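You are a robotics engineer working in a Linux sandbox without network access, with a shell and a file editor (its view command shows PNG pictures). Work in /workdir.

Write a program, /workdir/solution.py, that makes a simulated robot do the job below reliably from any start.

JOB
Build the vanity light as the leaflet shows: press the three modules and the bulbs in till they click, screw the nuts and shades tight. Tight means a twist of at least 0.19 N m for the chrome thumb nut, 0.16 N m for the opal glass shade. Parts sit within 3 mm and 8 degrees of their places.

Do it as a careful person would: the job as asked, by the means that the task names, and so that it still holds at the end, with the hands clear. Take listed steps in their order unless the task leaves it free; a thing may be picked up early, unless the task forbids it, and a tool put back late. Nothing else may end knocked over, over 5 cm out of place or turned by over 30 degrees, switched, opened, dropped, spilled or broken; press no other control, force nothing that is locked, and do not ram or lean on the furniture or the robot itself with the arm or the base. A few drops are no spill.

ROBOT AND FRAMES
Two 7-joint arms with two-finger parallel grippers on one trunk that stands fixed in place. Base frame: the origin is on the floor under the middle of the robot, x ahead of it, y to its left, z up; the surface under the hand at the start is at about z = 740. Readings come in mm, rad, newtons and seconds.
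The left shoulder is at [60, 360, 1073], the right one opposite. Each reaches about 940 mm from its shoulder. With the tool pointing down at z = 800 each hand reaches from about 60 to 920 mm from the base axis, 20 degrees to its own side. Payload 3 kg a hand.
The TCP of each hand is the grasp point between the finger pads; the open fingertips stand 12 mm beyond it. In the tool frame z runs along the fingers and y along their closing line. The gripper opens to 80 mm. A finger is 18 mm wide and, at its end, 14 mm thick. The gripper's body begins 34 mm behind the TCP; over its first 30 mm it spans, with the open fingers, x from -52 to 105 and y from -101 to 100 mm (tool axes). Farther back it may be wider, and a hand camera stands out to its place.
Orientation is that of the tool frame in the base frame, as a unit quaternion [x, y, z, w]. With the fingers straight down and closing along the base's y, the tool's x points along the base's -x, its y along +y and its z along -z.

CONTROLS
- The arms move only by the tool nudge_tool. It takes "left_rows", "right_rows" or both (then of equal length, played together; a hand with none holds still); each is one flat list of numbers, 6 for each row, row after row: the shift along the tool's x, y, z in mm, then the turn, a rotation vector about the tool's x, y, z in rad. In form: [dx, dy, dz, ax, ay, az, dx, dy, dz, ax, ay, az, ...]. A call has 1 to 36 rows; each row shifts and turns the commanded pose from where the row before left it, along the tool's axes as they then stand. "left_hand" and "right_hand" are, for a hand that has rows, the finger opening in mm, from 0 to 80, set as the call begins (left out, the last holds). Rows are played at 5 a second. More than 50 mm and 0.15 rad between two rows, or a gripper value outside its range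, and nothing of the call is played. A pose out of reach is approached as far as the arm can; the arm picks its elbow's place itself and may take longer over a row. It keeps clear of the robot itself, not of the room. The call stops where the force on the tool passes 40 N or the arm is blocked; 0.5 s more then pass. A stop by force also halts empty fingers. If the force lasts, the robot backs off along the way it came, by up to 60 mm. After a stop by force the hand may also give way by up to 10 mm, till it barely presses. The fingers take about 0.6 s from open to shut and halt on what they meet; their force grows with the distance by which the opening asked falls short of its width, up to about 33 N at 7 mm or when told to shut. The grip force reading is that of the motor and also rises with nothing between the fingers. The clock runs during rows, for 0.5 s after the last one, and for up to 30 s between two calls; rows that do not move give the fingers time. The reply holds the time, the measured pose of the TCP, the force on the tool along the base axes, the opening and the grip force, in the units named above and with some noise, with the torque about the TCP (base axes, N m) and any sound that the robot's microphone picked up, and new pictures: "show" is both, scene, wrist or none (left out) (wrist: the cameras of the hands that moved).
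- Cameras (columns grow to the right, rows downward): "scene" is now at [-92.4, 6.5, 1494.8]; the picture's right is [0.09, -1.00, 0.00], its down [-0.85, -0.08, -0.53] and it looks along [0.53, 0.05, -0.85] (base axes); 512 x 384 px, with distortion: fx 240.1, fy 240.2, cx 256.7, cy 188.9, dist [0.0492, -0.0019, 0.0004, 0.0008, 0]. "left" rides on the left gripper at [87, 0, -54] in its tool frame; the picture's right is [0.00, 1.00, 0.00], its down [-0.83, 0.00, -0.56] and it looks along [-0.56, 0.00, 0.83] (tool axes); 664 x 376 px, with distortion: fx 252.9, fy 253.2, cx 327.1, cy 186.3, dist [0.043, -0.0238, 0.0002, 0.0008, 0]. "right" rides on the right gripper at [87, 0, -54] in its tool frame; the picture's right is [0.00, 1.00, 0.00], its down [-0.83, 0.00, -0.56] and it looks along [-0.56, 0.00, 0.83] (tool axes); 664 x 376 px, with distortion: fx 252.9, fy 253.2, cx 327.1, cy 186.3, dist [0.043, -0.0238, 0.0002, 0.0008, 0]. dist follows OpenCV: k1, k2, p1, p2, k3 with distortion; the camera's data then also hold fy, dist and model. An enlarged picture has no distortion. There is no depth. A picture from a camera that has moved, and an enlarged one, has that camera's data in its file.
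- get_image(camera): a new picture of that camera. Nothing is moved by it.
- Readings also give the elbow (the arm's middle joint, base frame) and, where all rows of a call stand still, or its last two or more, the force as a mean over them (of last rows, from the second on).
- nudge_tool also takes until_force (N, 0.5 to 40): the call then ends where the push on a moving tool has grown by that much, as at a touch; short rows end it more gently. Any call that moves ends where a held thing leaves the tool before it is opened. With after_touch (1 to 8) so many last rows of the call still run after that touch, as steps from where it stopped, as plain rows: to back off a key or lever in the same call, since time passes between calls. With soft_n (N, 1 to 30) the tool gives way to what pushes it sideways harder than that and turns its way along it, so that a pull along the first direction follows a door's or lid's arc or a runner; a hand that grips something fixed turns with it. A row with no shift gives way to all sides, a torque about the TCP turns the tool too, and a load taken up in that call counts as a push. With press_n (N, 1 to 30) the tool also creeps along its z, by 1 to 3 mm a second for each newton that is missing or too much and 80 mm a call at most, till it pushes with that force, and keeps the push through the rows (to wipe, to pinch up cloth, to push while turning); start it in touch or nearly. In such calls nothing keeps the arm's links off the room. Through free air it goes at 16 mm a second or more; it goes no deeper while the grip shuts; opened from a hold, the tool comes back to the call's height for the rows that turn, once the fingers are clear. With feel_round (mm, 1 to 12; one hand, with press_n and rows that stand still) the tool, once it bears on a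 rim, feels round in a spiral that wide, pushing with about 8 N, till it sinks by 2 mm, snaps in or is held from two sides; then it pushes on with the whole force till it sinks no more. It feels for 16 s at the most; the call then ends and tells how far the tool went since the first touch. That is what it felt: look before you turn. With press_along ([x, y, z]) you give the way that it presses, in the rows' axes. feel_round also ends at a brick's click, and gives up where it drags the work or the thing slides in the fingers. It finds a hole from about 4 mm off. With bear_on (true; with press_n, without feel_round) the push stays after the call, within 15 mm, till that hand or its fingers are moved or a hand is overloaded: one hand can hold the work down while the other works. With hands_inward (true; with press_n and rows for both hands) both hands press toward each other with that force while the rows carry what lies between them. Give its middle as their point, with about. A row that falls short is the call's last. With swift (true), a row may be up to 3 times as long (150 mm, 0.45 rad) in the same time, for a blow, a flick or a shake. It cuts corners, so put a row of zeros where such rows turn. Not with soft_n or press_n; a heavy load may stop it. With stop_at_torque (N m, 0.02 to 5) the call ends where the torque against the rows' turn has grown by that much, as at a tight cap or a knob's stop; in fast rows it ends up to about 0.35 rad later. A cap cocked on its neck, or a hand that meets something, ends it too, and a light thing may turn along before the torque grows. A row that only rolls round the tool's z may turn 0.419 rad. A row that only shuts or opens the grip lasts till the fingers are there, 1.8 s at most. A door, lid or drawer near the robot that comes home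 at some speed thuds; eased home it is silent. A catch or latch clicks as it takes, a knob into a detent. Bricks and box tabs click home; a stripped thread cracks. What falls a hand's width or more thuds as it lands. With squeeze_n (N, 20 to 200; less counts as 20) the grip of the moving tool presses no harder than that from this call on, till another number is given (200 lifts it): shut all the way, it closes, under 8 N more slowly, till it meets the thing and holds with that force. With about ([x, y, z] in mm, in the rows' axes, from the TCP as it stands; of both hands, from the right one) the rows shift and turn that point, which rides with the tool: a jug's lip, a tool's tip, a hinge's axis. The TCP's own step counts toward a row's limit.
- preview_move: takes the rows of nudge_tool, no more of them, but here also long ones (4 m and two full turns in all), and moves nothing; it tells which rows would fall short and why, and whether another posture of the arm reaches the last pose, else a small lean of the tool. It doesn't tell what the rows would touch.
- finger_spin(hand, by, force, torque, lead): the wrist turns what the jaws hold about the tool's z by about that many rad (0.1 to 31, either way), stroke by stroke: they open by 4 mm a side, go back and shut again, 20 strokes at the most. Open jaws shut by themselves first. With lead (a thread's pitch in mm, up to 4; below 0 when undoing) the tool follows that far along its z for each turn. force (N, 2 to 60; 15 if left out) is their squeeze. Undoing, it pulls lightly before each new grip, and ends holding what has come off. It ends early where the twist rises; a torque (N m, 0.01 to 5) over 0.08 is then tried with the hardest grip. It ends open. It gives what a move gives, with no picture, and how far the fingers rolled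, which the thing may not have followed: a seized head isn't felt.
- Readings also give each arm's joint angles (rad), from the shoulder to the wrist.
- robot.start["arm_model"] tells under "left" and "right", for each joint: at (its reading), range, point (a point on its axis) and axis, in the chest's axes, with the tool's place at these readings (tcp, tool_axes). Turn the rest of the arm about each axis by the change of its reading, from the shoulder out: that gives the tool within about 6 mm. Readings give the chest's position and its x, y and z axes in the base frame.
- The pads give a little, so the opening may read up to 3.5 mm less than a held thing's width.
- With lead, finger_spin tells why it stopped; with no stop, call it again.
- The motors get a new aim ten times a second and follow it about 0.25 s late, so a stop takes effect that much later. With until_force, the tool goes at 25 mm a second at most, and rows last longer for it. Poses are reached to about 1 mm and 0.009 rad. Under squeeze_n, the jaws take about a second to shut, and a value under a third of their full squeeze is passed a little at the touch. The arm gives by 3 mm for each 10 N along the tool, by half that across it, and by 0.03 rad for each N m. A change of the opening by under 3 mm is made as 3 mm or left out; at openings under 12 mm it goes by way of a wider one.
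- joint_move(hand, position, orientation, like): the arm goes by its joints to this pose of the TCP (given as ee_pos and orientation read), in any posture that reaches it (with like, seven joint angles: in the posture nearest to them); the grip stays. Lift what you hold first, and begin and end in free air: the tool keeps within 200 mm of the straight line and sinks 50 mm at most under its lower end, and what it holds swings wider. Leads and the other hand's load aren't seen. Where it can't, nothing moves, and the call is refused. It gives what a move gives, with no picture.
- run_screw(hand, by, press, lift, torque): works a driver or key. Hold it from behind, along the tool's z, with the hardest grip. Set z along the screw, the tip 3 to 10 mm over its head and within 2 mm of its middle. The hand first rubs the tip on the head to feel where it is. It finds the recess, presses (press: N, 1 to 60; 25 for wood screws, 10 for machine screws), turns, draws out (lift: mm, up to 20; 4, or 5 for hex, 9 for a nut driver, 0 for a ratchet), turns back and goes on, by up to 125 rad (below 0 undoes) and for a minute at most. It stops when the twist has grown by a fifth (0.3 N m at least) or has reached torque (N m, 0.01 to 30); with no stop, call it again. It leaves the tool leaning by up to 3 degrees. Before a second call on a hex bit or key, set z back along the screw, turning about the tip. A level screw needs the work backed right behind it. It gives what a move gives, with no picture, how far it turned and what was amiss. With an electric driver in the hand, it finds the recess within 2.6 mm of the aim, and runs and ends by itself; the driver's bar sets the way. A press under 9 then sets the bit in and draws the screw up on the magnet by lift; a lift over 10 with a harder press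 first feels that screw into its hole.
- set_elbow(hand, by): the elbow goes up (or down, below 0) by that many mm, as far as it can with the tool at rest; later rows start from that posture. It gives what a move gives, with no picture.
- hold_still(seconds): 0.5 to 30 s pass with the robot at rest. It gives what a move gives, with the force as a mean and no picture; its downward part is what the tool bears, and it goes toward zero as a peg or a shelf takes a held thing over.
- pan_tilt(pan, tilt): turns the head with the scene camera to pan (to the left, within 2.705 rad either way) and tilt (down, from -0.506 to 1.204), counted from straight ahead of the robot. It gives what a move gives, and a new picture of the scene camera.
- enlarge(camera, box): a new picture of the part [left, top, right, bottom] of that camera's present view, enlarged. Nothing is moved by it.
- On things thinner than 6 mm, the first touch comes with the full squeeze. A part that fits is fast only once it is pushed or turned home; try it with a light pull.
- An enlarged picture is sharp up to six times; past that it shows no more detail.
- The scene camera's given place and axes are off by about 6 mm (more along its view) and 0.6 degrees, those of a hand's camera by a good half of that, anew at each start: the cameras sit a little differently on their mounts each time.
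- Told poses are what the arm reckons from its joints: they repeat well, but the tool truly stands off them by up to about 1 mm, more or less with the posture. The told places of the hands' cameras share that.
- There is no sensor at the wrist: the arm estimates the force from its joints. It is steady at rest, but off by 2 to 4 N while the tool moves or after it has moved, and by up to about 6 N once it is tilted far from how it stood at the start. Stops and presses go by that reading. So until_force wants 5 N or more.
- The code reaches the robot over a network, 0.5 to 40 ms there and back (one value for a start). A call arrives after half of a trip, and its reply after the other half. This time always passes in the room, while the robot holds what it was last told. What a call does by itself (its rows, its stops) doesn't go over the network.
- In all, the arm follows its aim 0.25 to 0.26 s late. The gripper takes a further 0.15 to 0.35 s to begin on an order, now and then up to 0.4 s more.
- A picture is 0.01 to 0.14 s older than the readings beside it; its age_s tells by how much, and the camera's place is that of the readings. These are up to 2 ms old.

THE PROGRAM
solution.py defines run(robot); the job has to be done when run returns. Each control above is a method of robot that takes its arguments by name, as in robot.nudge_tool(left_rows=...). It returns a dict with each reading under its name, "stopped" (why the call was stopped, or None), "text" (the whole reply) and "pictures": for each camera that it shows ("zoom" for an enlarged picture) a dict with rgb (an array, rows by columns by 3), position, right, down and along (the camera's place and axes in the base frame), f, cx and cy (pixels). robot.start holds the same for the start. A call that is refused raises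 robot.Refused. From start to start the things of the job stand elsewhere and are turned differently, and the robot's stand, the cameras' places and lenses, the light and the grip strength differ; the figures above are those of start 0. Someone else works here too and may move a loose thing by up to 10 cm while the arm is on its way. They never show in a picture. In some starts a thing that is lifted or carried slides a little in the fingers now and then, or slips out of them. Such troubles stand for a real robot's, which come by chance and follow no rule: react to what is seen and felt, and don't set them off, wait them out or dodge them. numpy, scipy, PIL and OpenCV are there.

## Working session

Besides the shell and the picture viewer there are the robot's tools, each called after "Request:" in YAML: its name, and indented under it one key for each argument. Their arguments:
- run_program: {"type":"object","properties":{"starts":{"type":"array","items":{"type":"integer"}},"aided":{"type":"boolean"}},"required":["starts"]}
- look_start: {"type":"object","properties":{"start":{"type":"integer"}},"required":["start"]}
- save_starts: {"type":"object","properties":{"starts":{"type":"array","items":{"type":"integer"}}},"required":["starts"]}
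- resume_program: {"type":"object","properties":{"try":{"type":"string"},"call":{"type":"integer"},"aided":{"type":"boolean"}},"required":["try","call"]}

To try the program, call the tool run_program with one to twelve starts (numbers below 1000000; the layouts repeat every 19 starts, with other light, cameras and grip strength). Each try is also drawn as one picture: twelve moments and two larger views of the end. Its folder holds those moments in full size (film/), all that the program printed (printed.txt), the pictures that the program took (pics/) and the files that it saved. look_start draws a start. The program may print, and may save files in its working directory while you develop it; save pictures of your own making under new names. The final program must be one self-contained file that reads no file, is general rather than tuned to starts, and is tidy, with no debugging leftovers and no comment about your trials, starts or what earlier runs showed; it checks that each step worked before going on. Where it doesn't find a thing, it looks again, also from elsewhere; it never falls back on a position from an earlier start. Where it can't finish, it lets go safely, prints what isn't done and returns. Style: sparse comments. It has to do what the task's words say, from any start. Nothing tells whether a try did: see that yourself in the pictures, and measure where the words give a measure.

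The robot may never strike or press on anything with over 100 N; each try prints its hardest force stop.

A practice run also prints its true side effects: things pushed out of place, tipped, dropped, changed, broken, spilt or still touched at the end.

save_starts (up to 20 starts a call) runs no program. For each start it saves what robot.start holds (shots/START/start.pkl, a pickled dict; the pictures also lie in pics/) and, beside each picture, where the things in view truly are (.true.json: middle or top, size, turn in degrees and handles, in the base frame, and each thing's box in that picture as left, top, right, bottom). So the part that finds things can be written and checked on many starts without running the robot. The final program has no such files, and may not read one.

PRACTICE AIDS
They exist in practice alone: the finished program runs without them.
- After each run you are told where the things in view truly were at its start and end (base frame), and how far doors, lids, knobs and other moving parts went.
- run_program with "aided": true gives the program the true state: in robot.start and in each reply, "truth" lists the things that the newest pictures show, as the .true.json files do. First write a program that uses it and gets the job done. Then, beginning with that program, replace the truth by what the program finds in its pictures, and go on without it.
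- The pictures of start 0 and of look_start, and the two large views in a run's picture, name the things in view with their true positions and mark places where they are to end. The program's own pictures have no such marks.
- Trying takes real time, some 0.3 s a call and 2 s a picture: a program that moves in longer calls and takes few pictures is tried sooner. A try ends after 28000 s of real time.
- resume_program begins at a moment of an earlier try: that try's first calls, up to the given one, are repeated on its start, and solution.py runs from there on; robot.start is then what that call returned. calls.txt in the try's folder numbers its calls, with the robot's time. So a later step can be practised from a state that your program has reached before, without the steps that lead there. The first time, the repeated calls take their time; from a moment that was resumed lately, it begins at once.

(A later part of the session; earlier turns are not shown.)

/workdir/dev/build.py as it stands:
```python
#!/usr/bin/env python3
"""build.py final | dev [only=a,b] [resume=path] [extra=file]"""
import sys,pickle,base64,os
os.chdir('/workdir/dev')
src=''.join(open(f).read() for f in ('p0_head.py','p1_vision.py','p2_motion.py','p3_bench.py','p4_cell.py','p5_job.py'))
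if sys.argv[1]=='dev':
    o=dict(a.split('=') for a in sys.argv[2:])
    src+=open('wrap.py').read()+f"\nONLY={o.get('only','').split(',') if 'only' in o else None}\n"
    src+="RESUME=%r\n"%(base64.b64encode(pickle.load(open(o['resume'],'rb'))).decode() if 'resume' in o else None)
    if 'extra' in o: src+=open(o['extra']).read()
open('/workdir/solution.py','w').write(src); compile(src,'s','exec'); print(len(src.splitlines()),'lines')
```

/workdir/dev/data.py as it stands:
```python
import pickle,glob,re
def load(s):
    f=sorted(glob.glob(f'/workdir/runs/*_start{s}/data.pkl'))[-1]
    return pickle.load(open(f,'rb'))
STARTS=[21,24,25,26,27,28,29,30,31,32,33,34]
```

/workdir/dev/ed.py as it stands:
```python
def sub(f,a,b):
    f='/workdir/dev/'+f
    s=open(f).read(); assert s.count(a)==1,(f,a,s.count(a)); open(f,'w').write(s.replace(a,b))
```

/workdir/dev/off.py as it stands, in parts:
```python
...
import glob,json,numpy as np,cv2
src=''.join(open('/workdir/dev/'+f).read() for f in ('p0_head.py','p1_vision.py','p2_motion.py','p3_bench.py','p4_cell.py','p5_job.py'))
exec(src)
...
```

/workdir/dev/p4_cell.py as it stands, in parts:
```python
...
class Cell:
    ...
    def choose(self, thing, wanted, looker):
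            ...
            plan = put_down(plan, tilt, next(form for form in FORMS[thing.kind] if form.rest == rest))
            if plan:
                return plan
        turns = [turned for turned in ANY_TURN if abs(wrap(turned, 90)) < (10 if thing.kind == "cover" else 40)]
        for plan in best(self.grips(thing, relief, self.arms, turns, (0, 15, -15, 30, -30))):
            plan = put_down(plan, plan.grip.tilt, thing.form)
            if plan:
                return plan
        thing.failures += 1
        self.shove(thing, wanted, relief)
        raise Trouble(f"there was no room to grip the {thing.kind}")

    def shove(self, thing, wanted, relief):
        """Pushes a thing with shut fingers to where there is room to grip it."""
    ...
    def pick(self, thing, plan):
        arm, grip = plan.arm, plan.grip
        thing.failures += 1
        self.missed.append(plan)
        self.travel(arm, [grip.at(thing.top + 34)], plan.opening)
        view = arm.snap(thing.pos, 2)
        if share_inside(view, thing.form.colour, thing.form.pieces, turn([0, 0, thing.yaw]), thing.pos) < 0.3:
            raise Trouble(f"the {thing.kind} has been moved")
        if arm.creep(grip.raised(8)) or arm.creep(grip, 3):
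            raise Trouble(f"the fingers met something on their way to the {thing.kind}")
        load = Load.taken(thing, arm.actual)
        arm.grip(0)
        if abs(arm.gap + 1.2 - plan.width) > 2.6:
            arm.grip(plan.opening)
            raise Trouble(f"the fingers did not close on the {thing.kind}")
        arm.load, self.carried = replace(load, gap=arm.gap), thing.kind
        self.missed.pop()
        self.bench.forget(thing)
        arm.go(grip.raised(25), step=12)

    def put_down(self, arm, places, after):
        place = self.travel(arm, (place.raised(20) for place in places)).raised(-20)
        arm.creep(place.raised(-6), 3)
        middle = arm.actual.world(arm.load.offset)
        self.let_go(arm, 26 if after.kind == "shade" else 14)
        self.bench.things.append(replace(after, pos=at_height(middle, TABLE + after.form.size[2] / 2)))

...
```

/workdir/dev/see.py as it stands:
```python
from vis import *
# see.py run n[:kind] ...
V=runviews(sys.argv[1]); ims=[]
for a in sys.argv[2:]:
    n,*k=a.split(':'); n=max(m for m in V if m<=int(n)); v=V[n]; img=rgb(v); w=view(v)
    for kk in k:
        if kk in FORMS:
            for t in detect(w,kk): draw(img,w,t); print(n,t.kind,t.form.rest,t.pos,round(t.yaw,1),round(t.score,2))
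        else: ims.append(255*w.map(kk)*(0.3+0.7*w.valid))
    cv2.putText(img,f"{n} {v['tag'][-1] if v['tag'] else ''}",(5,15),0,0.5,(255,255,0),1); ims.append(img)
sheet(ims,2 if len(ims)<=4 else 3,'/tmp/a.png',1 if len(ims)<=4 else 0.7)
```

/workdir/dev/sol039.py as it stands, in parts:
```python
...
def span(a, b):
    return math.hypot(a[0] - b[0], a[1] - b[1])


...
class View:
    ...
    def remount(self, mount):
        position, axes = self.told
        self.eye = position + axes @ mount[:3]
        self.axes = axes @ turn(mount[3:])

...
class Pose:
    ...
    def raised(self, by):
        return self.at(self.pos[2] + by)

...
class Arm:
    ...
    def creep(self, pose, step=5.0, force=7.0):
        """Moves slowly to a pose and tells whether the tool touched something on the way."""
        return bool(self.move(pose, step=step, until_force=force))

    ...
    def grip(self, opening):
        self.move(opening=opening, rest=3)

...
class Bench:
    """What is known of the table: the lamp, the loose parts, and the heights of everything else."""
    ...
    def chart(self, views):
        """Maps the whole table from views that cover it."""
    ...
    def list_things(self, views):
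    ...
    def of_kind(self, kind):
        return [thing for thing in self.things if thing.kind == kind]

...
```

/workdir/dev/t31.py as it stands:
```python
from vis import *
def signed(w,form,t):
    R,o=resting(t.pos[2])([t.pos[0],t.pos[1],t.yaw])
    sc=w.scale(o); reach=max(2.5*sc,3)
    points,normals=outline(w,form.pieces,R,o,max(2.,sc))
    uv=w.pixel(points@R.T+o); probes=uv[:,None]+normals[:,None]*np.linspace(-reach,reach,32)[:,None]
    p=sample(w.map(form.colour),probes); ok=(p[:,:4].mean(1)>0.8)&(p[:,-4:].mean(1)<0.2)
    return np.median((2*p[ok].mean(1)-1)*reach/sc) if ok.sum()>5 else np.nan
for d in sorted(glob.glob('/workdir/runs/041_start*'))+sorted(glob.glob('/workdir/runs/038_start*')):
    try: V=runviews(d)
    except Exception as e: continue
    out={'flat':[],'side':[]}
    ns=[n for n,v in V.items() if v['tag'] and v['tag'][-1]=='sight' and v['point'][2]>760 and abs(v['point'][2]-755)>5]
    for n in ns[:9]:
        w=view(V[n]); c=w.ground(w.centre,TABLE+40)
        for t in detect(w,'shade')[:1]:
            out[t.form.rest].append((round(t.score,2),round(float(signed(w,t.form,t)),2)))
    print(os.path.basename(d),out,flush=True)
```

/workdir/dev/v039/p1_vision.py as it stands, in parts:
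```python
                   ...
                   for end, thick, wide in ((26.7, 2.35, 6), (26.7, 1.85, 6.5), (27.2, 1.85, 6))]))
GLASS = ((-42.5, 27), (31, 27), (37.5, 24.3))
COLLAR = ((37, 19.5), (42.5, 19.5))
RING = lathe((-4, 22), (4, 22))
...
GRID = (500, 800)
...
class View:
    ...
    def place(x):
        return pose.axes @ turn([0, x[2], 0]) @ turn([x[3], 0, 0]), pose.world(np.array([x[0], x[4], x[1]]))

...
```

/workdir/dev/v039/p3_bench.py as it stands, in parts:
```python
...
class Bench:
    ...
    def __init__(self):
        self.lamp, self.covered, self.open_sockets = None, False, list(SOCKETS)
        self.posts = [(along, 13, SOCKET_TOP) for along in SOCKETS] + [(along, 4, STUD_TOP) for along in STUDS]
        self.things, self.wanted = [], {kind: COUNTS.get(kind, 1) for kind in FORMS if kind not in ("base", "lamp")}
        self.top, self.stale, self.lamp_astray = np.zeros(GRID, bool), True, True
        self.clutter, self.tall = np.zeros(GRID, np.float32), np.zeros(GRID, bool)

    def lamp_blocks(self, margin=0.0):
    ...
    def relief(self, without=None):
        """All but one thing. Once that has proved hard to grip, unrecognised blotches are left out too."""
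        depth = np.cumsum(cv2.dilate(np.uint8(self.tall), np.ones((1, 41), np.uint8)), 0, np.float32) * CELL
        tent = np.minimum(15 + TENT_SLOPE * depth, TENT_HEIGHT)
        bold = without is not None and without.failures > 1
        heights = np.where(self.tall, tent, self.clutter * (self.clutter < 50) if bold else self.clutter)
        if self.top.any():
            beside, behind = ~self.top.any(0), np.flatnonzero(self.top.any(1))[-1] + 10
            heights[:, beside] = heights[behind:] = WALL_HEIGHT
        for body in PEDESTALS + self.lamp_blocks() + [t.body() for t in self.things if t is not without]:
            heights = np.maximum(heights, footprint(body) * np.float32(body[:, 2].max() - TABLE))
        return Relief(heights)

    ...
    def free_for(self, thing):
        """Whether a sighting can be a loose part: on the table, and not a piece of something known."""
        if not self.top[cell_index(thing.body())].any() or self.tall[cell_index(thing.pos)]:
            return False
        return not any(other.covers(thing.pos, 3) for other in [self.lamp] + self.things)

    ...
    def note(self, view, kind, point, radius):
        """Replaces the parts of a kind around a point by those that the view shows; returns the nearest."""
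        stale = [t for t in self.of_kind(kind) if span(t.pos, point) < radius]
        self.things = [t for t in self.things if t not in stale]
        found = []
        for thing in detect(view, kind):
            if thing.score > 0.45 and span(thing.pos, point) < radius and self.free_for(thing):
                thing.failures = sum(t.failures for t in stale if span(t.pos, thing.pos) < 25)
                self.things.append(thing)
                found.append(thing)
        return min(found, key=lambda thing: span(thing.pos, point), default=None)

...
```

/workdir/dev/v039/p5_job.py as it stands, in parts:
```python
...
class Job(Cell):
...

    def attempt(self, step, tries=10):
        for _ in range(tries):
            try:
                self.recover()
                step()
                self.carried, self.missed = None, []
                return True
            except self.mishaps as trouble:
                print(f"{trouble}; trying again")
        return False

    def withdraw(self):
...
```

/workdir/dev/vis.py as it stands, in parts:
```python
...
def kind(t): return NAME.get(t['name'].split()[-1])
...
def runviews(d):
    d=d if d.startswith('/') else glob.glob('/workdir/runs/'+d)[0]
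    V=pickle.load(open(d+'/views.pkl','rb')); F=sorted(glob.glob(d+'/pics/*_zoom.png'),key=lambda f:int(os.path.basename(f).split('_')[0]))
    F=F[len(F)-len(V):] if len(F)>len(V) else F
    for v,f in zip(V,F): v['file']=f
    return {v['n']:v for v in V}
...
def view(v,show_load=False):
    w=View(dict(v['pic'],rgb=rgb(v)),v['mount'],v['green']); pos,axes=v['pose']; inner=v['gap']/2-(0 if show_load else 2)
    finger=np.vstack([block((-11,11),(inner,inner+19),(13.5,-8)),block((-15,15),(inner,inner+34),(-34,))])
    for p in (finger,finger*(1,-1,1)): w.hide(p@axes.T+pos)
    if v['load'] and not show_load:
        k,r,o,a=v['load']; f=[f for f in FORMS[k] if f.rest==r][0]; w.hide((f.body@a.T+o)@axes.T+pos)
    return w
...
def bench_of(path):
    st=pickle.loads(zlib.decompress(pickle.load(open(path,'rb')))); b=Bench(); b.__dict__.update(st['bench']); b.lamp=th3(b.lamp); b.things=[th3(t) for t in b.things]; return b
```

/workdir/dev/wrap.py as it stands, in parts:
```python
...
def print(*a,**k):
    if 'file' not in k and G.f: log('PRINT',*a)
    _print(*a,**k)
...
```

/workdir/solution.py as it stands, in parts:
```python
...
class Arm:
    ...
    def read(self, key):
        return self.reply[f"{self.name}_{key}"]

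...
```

```bash
cd /workdir/runs; for k in dim fus ter cov nut rin bul sha; do echo -n "$k: "; for f in 03[0-8]_start*/log.txt 041_start*/log.txt; do grep -a -m1 "\] survey" $f; done 2>/dev/null | grep -aoE "$k\[[-0-9 ]+\][0-9.]+" | sed -E 's/.*\]//' | sort | awk '{a[NR]=$1} END{printf "n=%d: ",NR; for(i=1;i<=8;i++) printf "%s ",a[i]; printf " median %s\n",a[int(NR/2)]}'; done; cd ../dev; python3 see.py 038_start76 107:dimmer:grey 111:dimmer:grey
```

```text
dim: n=35: 0.56 0.76 0.80 0.80 0.80 0.83 0.83 0.84  median 0.87
fus: n=36: 0.95 0.96 0.96 0.96 0.96 0.97 0.97 0.97  median 0.98
ter: n=36: 0.81 0.84 0.85 0.88 0.88 0.88 0.89 0.90  median 0.97
cov: n=33: 0.58 0.78 0.80 0.84 0.87 0.89 0.89 0.90  median 0.97
nut: n=72: 0.80 0.81 0.83 0.84 0.84 0.84 0.85 0.85  median 0.93
rin: n=115: 0.73 0.75 0.75 0.78 0.78 0.79 0.79 0.80  median 0.89
bul: n=117: 0.56 0.58 0.59 0.63 0.64 0.65 0.67 0.67  median 0.86
sha: n=110: 0.50 0.50 0.50 0.51 0.52 0.53 0.54 0.55  median 0.79
105 dimmer flat [ 441.75 -162.44  750.  ] 84.9 0.81
111 dimmer flat [ 442.21 -163.99  750.  ] 85.0 0.5
```

View /tmp/a.png

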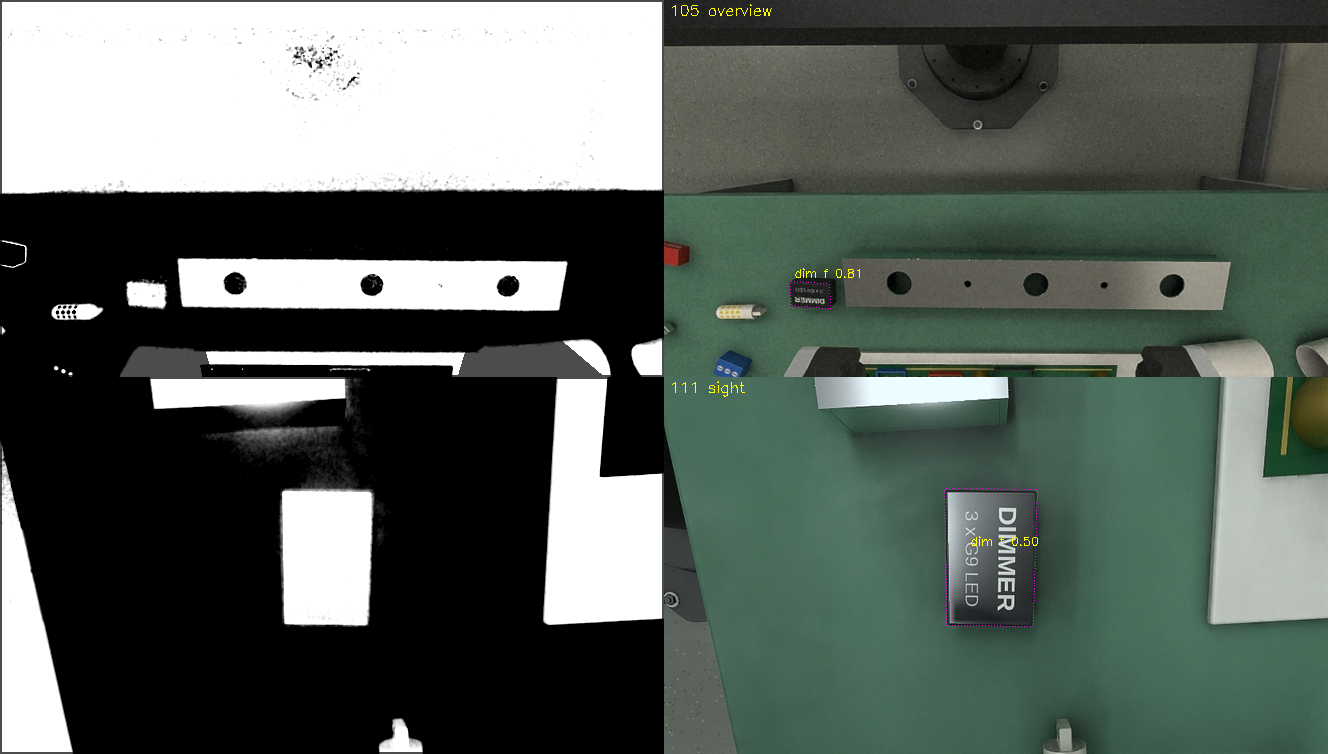

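```bash
cd /workdir/dev; python3 - <<'EOF'
from ed import sub
sub('p1_vision.py','GLASS = ((-42.5, 27), (31, 27), (37.5, 24.3))\nCOLLAR = ((37, 19.5), (42.5, 19.5))',
 'GLASS = ((-42.8, 27.4), (31, 27.4), (37.7, 24.6))  # as its bright edge shows\nCOLLAR = ((37, 19.5), (42.5, 19.5))')
sub('p3_bench.py','''            if thing.score > 0.45 and span(thing.pos, point) < radius and self.free_for(thing):
                thing.failures''','''            expected = any(t.form is thing.form and span(t.pos, thing.pos) < 10 for t in stale)
            if (expected or thing.score > 0.45) and span(thing.pos, point) < radius and self.free_for(thing):
                thing.failures''')
sub('p3_bench.py','''        """All but one thing. Once that has proved hard to grip, unrecognised blotches are left out too."""''',
'''        """All but one thing. While there is no room to grip it, unrecognised blotches are left out too."""''')
sub('p3_bench.py','bold = without is not None and without.failures > 1','bold = without is not None and self.cramped > 1')
sub('p3_bench.py','''        self.clutter, self.tall = np.zeros(GRID, np.float32), np.zeros(GRID, bool)
''','''        self.clutter, self.tall, self.cramped = np.zeros(GRID, np.float32), np.zeros(GRID, bool), 0
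''')
sub('p4_cell.py','''        thing.failures += 1
        self.shove(''','''        thing.failures += 1
        self.bench.cramped += 1
        self.shove(''')
sub('p4_cell.py','''        if arm.creep(grip.raised(8)) or arm.creep(grip, 3):
''','''        self.bench.cramped = 0
        if arm.creep(grip.raised(8)) or arm.creep(grip, 3):
''')
sub('p4_cell.py','''(place.raised(20) for place in places)).raised(-20)''','''(place.raised(32) for place in places)).raised(-32)''')
sub('p5_job.py','''        for _ in range(tries):
            try:''','''        for failures in range(1, tries + 1):
            try:''')
sub('p5_job.py','''                print(f"{trouble}; trying again")
''','''                print(f"{trouble}; trying again")
                self.bench.stale |= failures % 3 == 0
''')
sub('p5_job.py','tries=10','tries=12')
EOF
cat t25.py; sed -i 's/+sorted(glob.glob(.\/workdir\/runs\/038_start\*.))//' t31.py; python3 t31.py
```

```text
from vis import *
import sys,time
for pat in sys.argv[1:]:
 for run in sorted(glob.glob('/workdir/runs/'+pat)):
  V=runviews(run); ns=[n for n,q in V.items() if 'overview' in q['tag']][:6]
  st=sorted(glob.glob(run+'/state_*.pkl'),key=lambda f:int(f.split('_')[-1][:-4]))[1]
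  b0=bench_of(st); mounts={V[n]['hand']:V[n]['mount'] for n in V}
  vs=[]
  for n in ns: v=view(V[n]); v.remount(mounts[V[n]['hand']]); vs.append(v)
  b=Bench(); b.lamp=b0.lamp; b.chart(vs); t0=time.time(); b.list_things(vs)
  T={tuple(t['centre']) for n in ns for t in V[n]['truth'] if kind(t)=='nut'}
  print(run[14:],round(time.time()-t0),len(b.things),[(t.form.rest,round(t.score,2),round(min(span(t.pos,c) for c in T))) for t in b.of_kind('nut')],[t.form.lift for t in b.of_kind('ring')])
041_start59 {'flat': [(1.0, -0.03), (1.0, -0.08), (1.0, -0.01)], 'side': [(0.88, 0.02), (0.88, 0.01), (0.89, -0.02)]}
041_start60 {'flat': [(0.99, -0.24), (1.0, -0.18), (1.0, -0.23)], 'side': [(0.87, -0.04), (0.88, -0.07), (0.89, -0.12), (0.91, -0.08)]}
041_start65 {'flat': [(1.0, -0.17), (1.0, -0.17), (1.0, -0.16)], 'side': [(0.9, 0.02), (0.89, -0.01), (0.89, -0.1), (0.89, 0.03), (0.88, -0.06), (0.86, -0.12)]}
041_start68 {'flat': [(0.99, -0.26), (0.99, -0.01), (1.0, -0.01)], 'side': [(0.83, 0.06), (0.87, 0.11), (0.87, 0.08)]}
041_start75 {'flat': [(0.92, -0.25), (0.97, -0.28), (0.85, -0.39)], 'side': [(0.89, -0.18), (0.88, -0.14), (0.88, -0.18)]}
041_start80 {'flat': [(1.0, -0.06), (0.99, -0.2), (0.99, -0.22)], 'side': [(0.89, -0.11), (0.88, -0.01), (0.87, -0.05), (0.88, -0.02)]}
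041_start87 {'flat': [(1.0, -0.18), (0.99, -0.2), (1.0, -0.18)], 'side': [(0.85, -0.04), (0.88, -0.06), (0.87, -0.06), (0.9, -0.04)]}
041_start90 {'flat': [(0.9, -0.33), (0.89, -0.34), (0.97, -0.28), (0.95, -0.31)], 'side': [(0.84, -0.08), (0.84, -0.2)]}
041_start91 {'flat': [(1.0, -0.12), (1.0, -0.12), (1.0, -0.06)], 'side': [(0.9, 0.02), (0.88, -0.09), (0.89, -0.04), (0.89, -0.02), (0.88, -0.03), (0.88, -0.02)]}
041_start92 {'flat': [(0.99, -0.25), (1.0, -0.19), (1.0, -0.2)], 'side': [(0.9, -0.08), (0.85, -0.1), (0.9, -0.07), (0.86, 0.05)]}
041_start93 {'flat': [(0.99, 0.24), (0.99, 0.22)], 'side': [(0.86, 0.2), (0.85, 0.15), (0.77, 0.27), (0.74, 1.2), (0.83, 0.11), (0.85, 0.1), (0.85, 0.11)]}
041_start94 {'flat': [(1.0, -0.12), (0.96, -0.09), (0.99, -0.09), (1.0, -0.14)], 'side': [(0.9, -0.05), (0.86, 0.05), (0.87, -0.06)]}
```

```bash
cd /workdir/dev; cat > t32.py <<'EOF'
from vis import *
import sys,time
for pat in sys.argv[1:]:
 for run in sorted(glob.glob('/workdir/runs/'+pat)):
  V=runviews(run); ns=[n for n,q in V.items() if 'overview' in q['tag']][:6]
  st=sorted(glob.glob(run+'/state_*.pkl'),key=lambda f:int(f.split('_')[-1][:-4]))[1]
  b0=bench_of(st); mounts={V[n]['hand']:V[n]['mount'] for n in V}
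  vs=[]
  for n in ns: v=view(V[n]); v.remount(mounts[V[n]['hand']]); vs.append(v)
  b=Bench(); b.lamp=b0.lamp; b.chart(vs); b.list_things(vs)
  T={tuple(t['centre']) for n in ns for t in V[n]['truth'] if kind(t)=='shade'}
  print(run[14:],len(b.things),[(t.form.rest,round(t.score,2),round(min(span(t.pos,c) for c in T))) for t in b.of_kind('shade')],flush=True)
EOF
python3 t32.py '041_start*' > /tmp/o1 & python3 t32.py '038_start*' > /tmp/o2; wait; cat /tmp/o1 /tmp/o2
```

```text
041_start59 14 [('side', 0.77, 1), ('side', 0.75, 5), ('side', 0.73, 1)]
041_start60 14 [('side', 0.95, 0), ('side', 0.9, 1)]
041_start65 15 [('side', 0.93, 0), ('side', 0.92, 2), ('side', 0.87, 2)]
041_start68 14 [('side', 0.89, 0), ('side', 0.72, 2), ('side', 0.58, 2)]
041_start75 15 [('side', 0.95, 1), ('side', 0.87, 2), ('side', 0.85, 2)]
041_start80 15 [('side', 0.87, 5), ('side', 0.85, 3), ('side', 0.83, 2)]
041_start87 14 [('side', 0.93, 0), ('side', 0.88, 1), ('side', 0.88, 1)]
041_start90 15 [('flat', 0.98, 2), ('side', 0.93, 2), ('side', 0.9, 3)]
041_start91 15 [('side', 0.95, 8), ('side', 0.91, 0), ('side', 0.62, 7)]
041_start92 15 [('side', 0.92, 2), ('side', 0.88, 0), ('side', 0.71, 1)]
041_start93 15 [('side', 0.86, 3), ('side', 0.81, 4), ('side', 0.7, 3)]
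041_start94 15 [('side', 0.9, 1), ('side', 0.9, 1), ('side', 0.86, 1)]
038_start70 14 [('side', 0.91, 2), ('side', 0.82, 1)]
038_start71 15 [('flat', 0.97, 0), ('side', 0.91, 2), ('side', 0.9, 2)]
038_start72 15 [('side', 0.93, 7), ('side', 0.88, 1), ('side', 0.65, 8)]
038_start73 15 [('side', 0.78, 2), ('side', 0.78, 0), ('side', 0.54, 2)]
038_start74 15 [('side', 0.89, 2), ('side', 0.88, 2), ('side', 0.86, 2)]
038_start75 15 [('side', 0.95, 1), ('side', 0.89, 2), ('side', 0.85, 1)]
038_start76 15 [('side', 0.92, 1), ('side', 0.89, 0), ('side', 0.61, 2)]
038_start77 15 [('side', 0.85, 1), ('side', 0.83, 1), ('side', 0.78, 1)]
```

```bash
cd /workdir/dev; ./build.py final; awk 'length>120' ../solution.py; wc -l ../solution.py; python3 -m pyflakes ../solution.py 2>&1 | head; grep -n "#" ../solution.py | grep -v "# ----"; python3 - <<'EOF'
import re,ast
s=open('/workdir/solution.py').read(); t=ast.parse(s)
names=[n.name for n in ast.walk(t) if isinstance(n,(ast.FunctionDef,ast.ClassDef))]+[x.id for n in t.body if isinstance(n,ast.Assign) for tg in n.targets for x in ast.walk(tg) if isinstance(x,ast.Name)]
print([n for n in names if len(re.findall(r'\b'+n+r'\b',s))<2])
print([w for w in ('truth','open(','pickle','aided') if w in s])
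EOF
mkdir -p v042; cp p?_*.py ../solution.py v042/
```

```text
1759 lines
1759 ../solution.py
python3.13: No module named pyflakes
112:GLASS = ((-42.8, 27.4), (31, 27.4), (37.7, 24.6))  # as its bright edge shows
582:RING_WALL, WALL_RADIUS, WALL_DEPTH = 10.9, 16.4, 5.5  # as flat fingers meet a ring's wall
1058:LOW_WAYS = [(24, TABLE + height) for height in (50, 95, 140)]  # margin, floor
1494:THREADS = {"nut": (1.0, 6, 0.19, 0.04), "shade": (2.0, 3, 0.16, 0.015)}  # pitch, turns, N m, last steps in rad
['run']
[]
```

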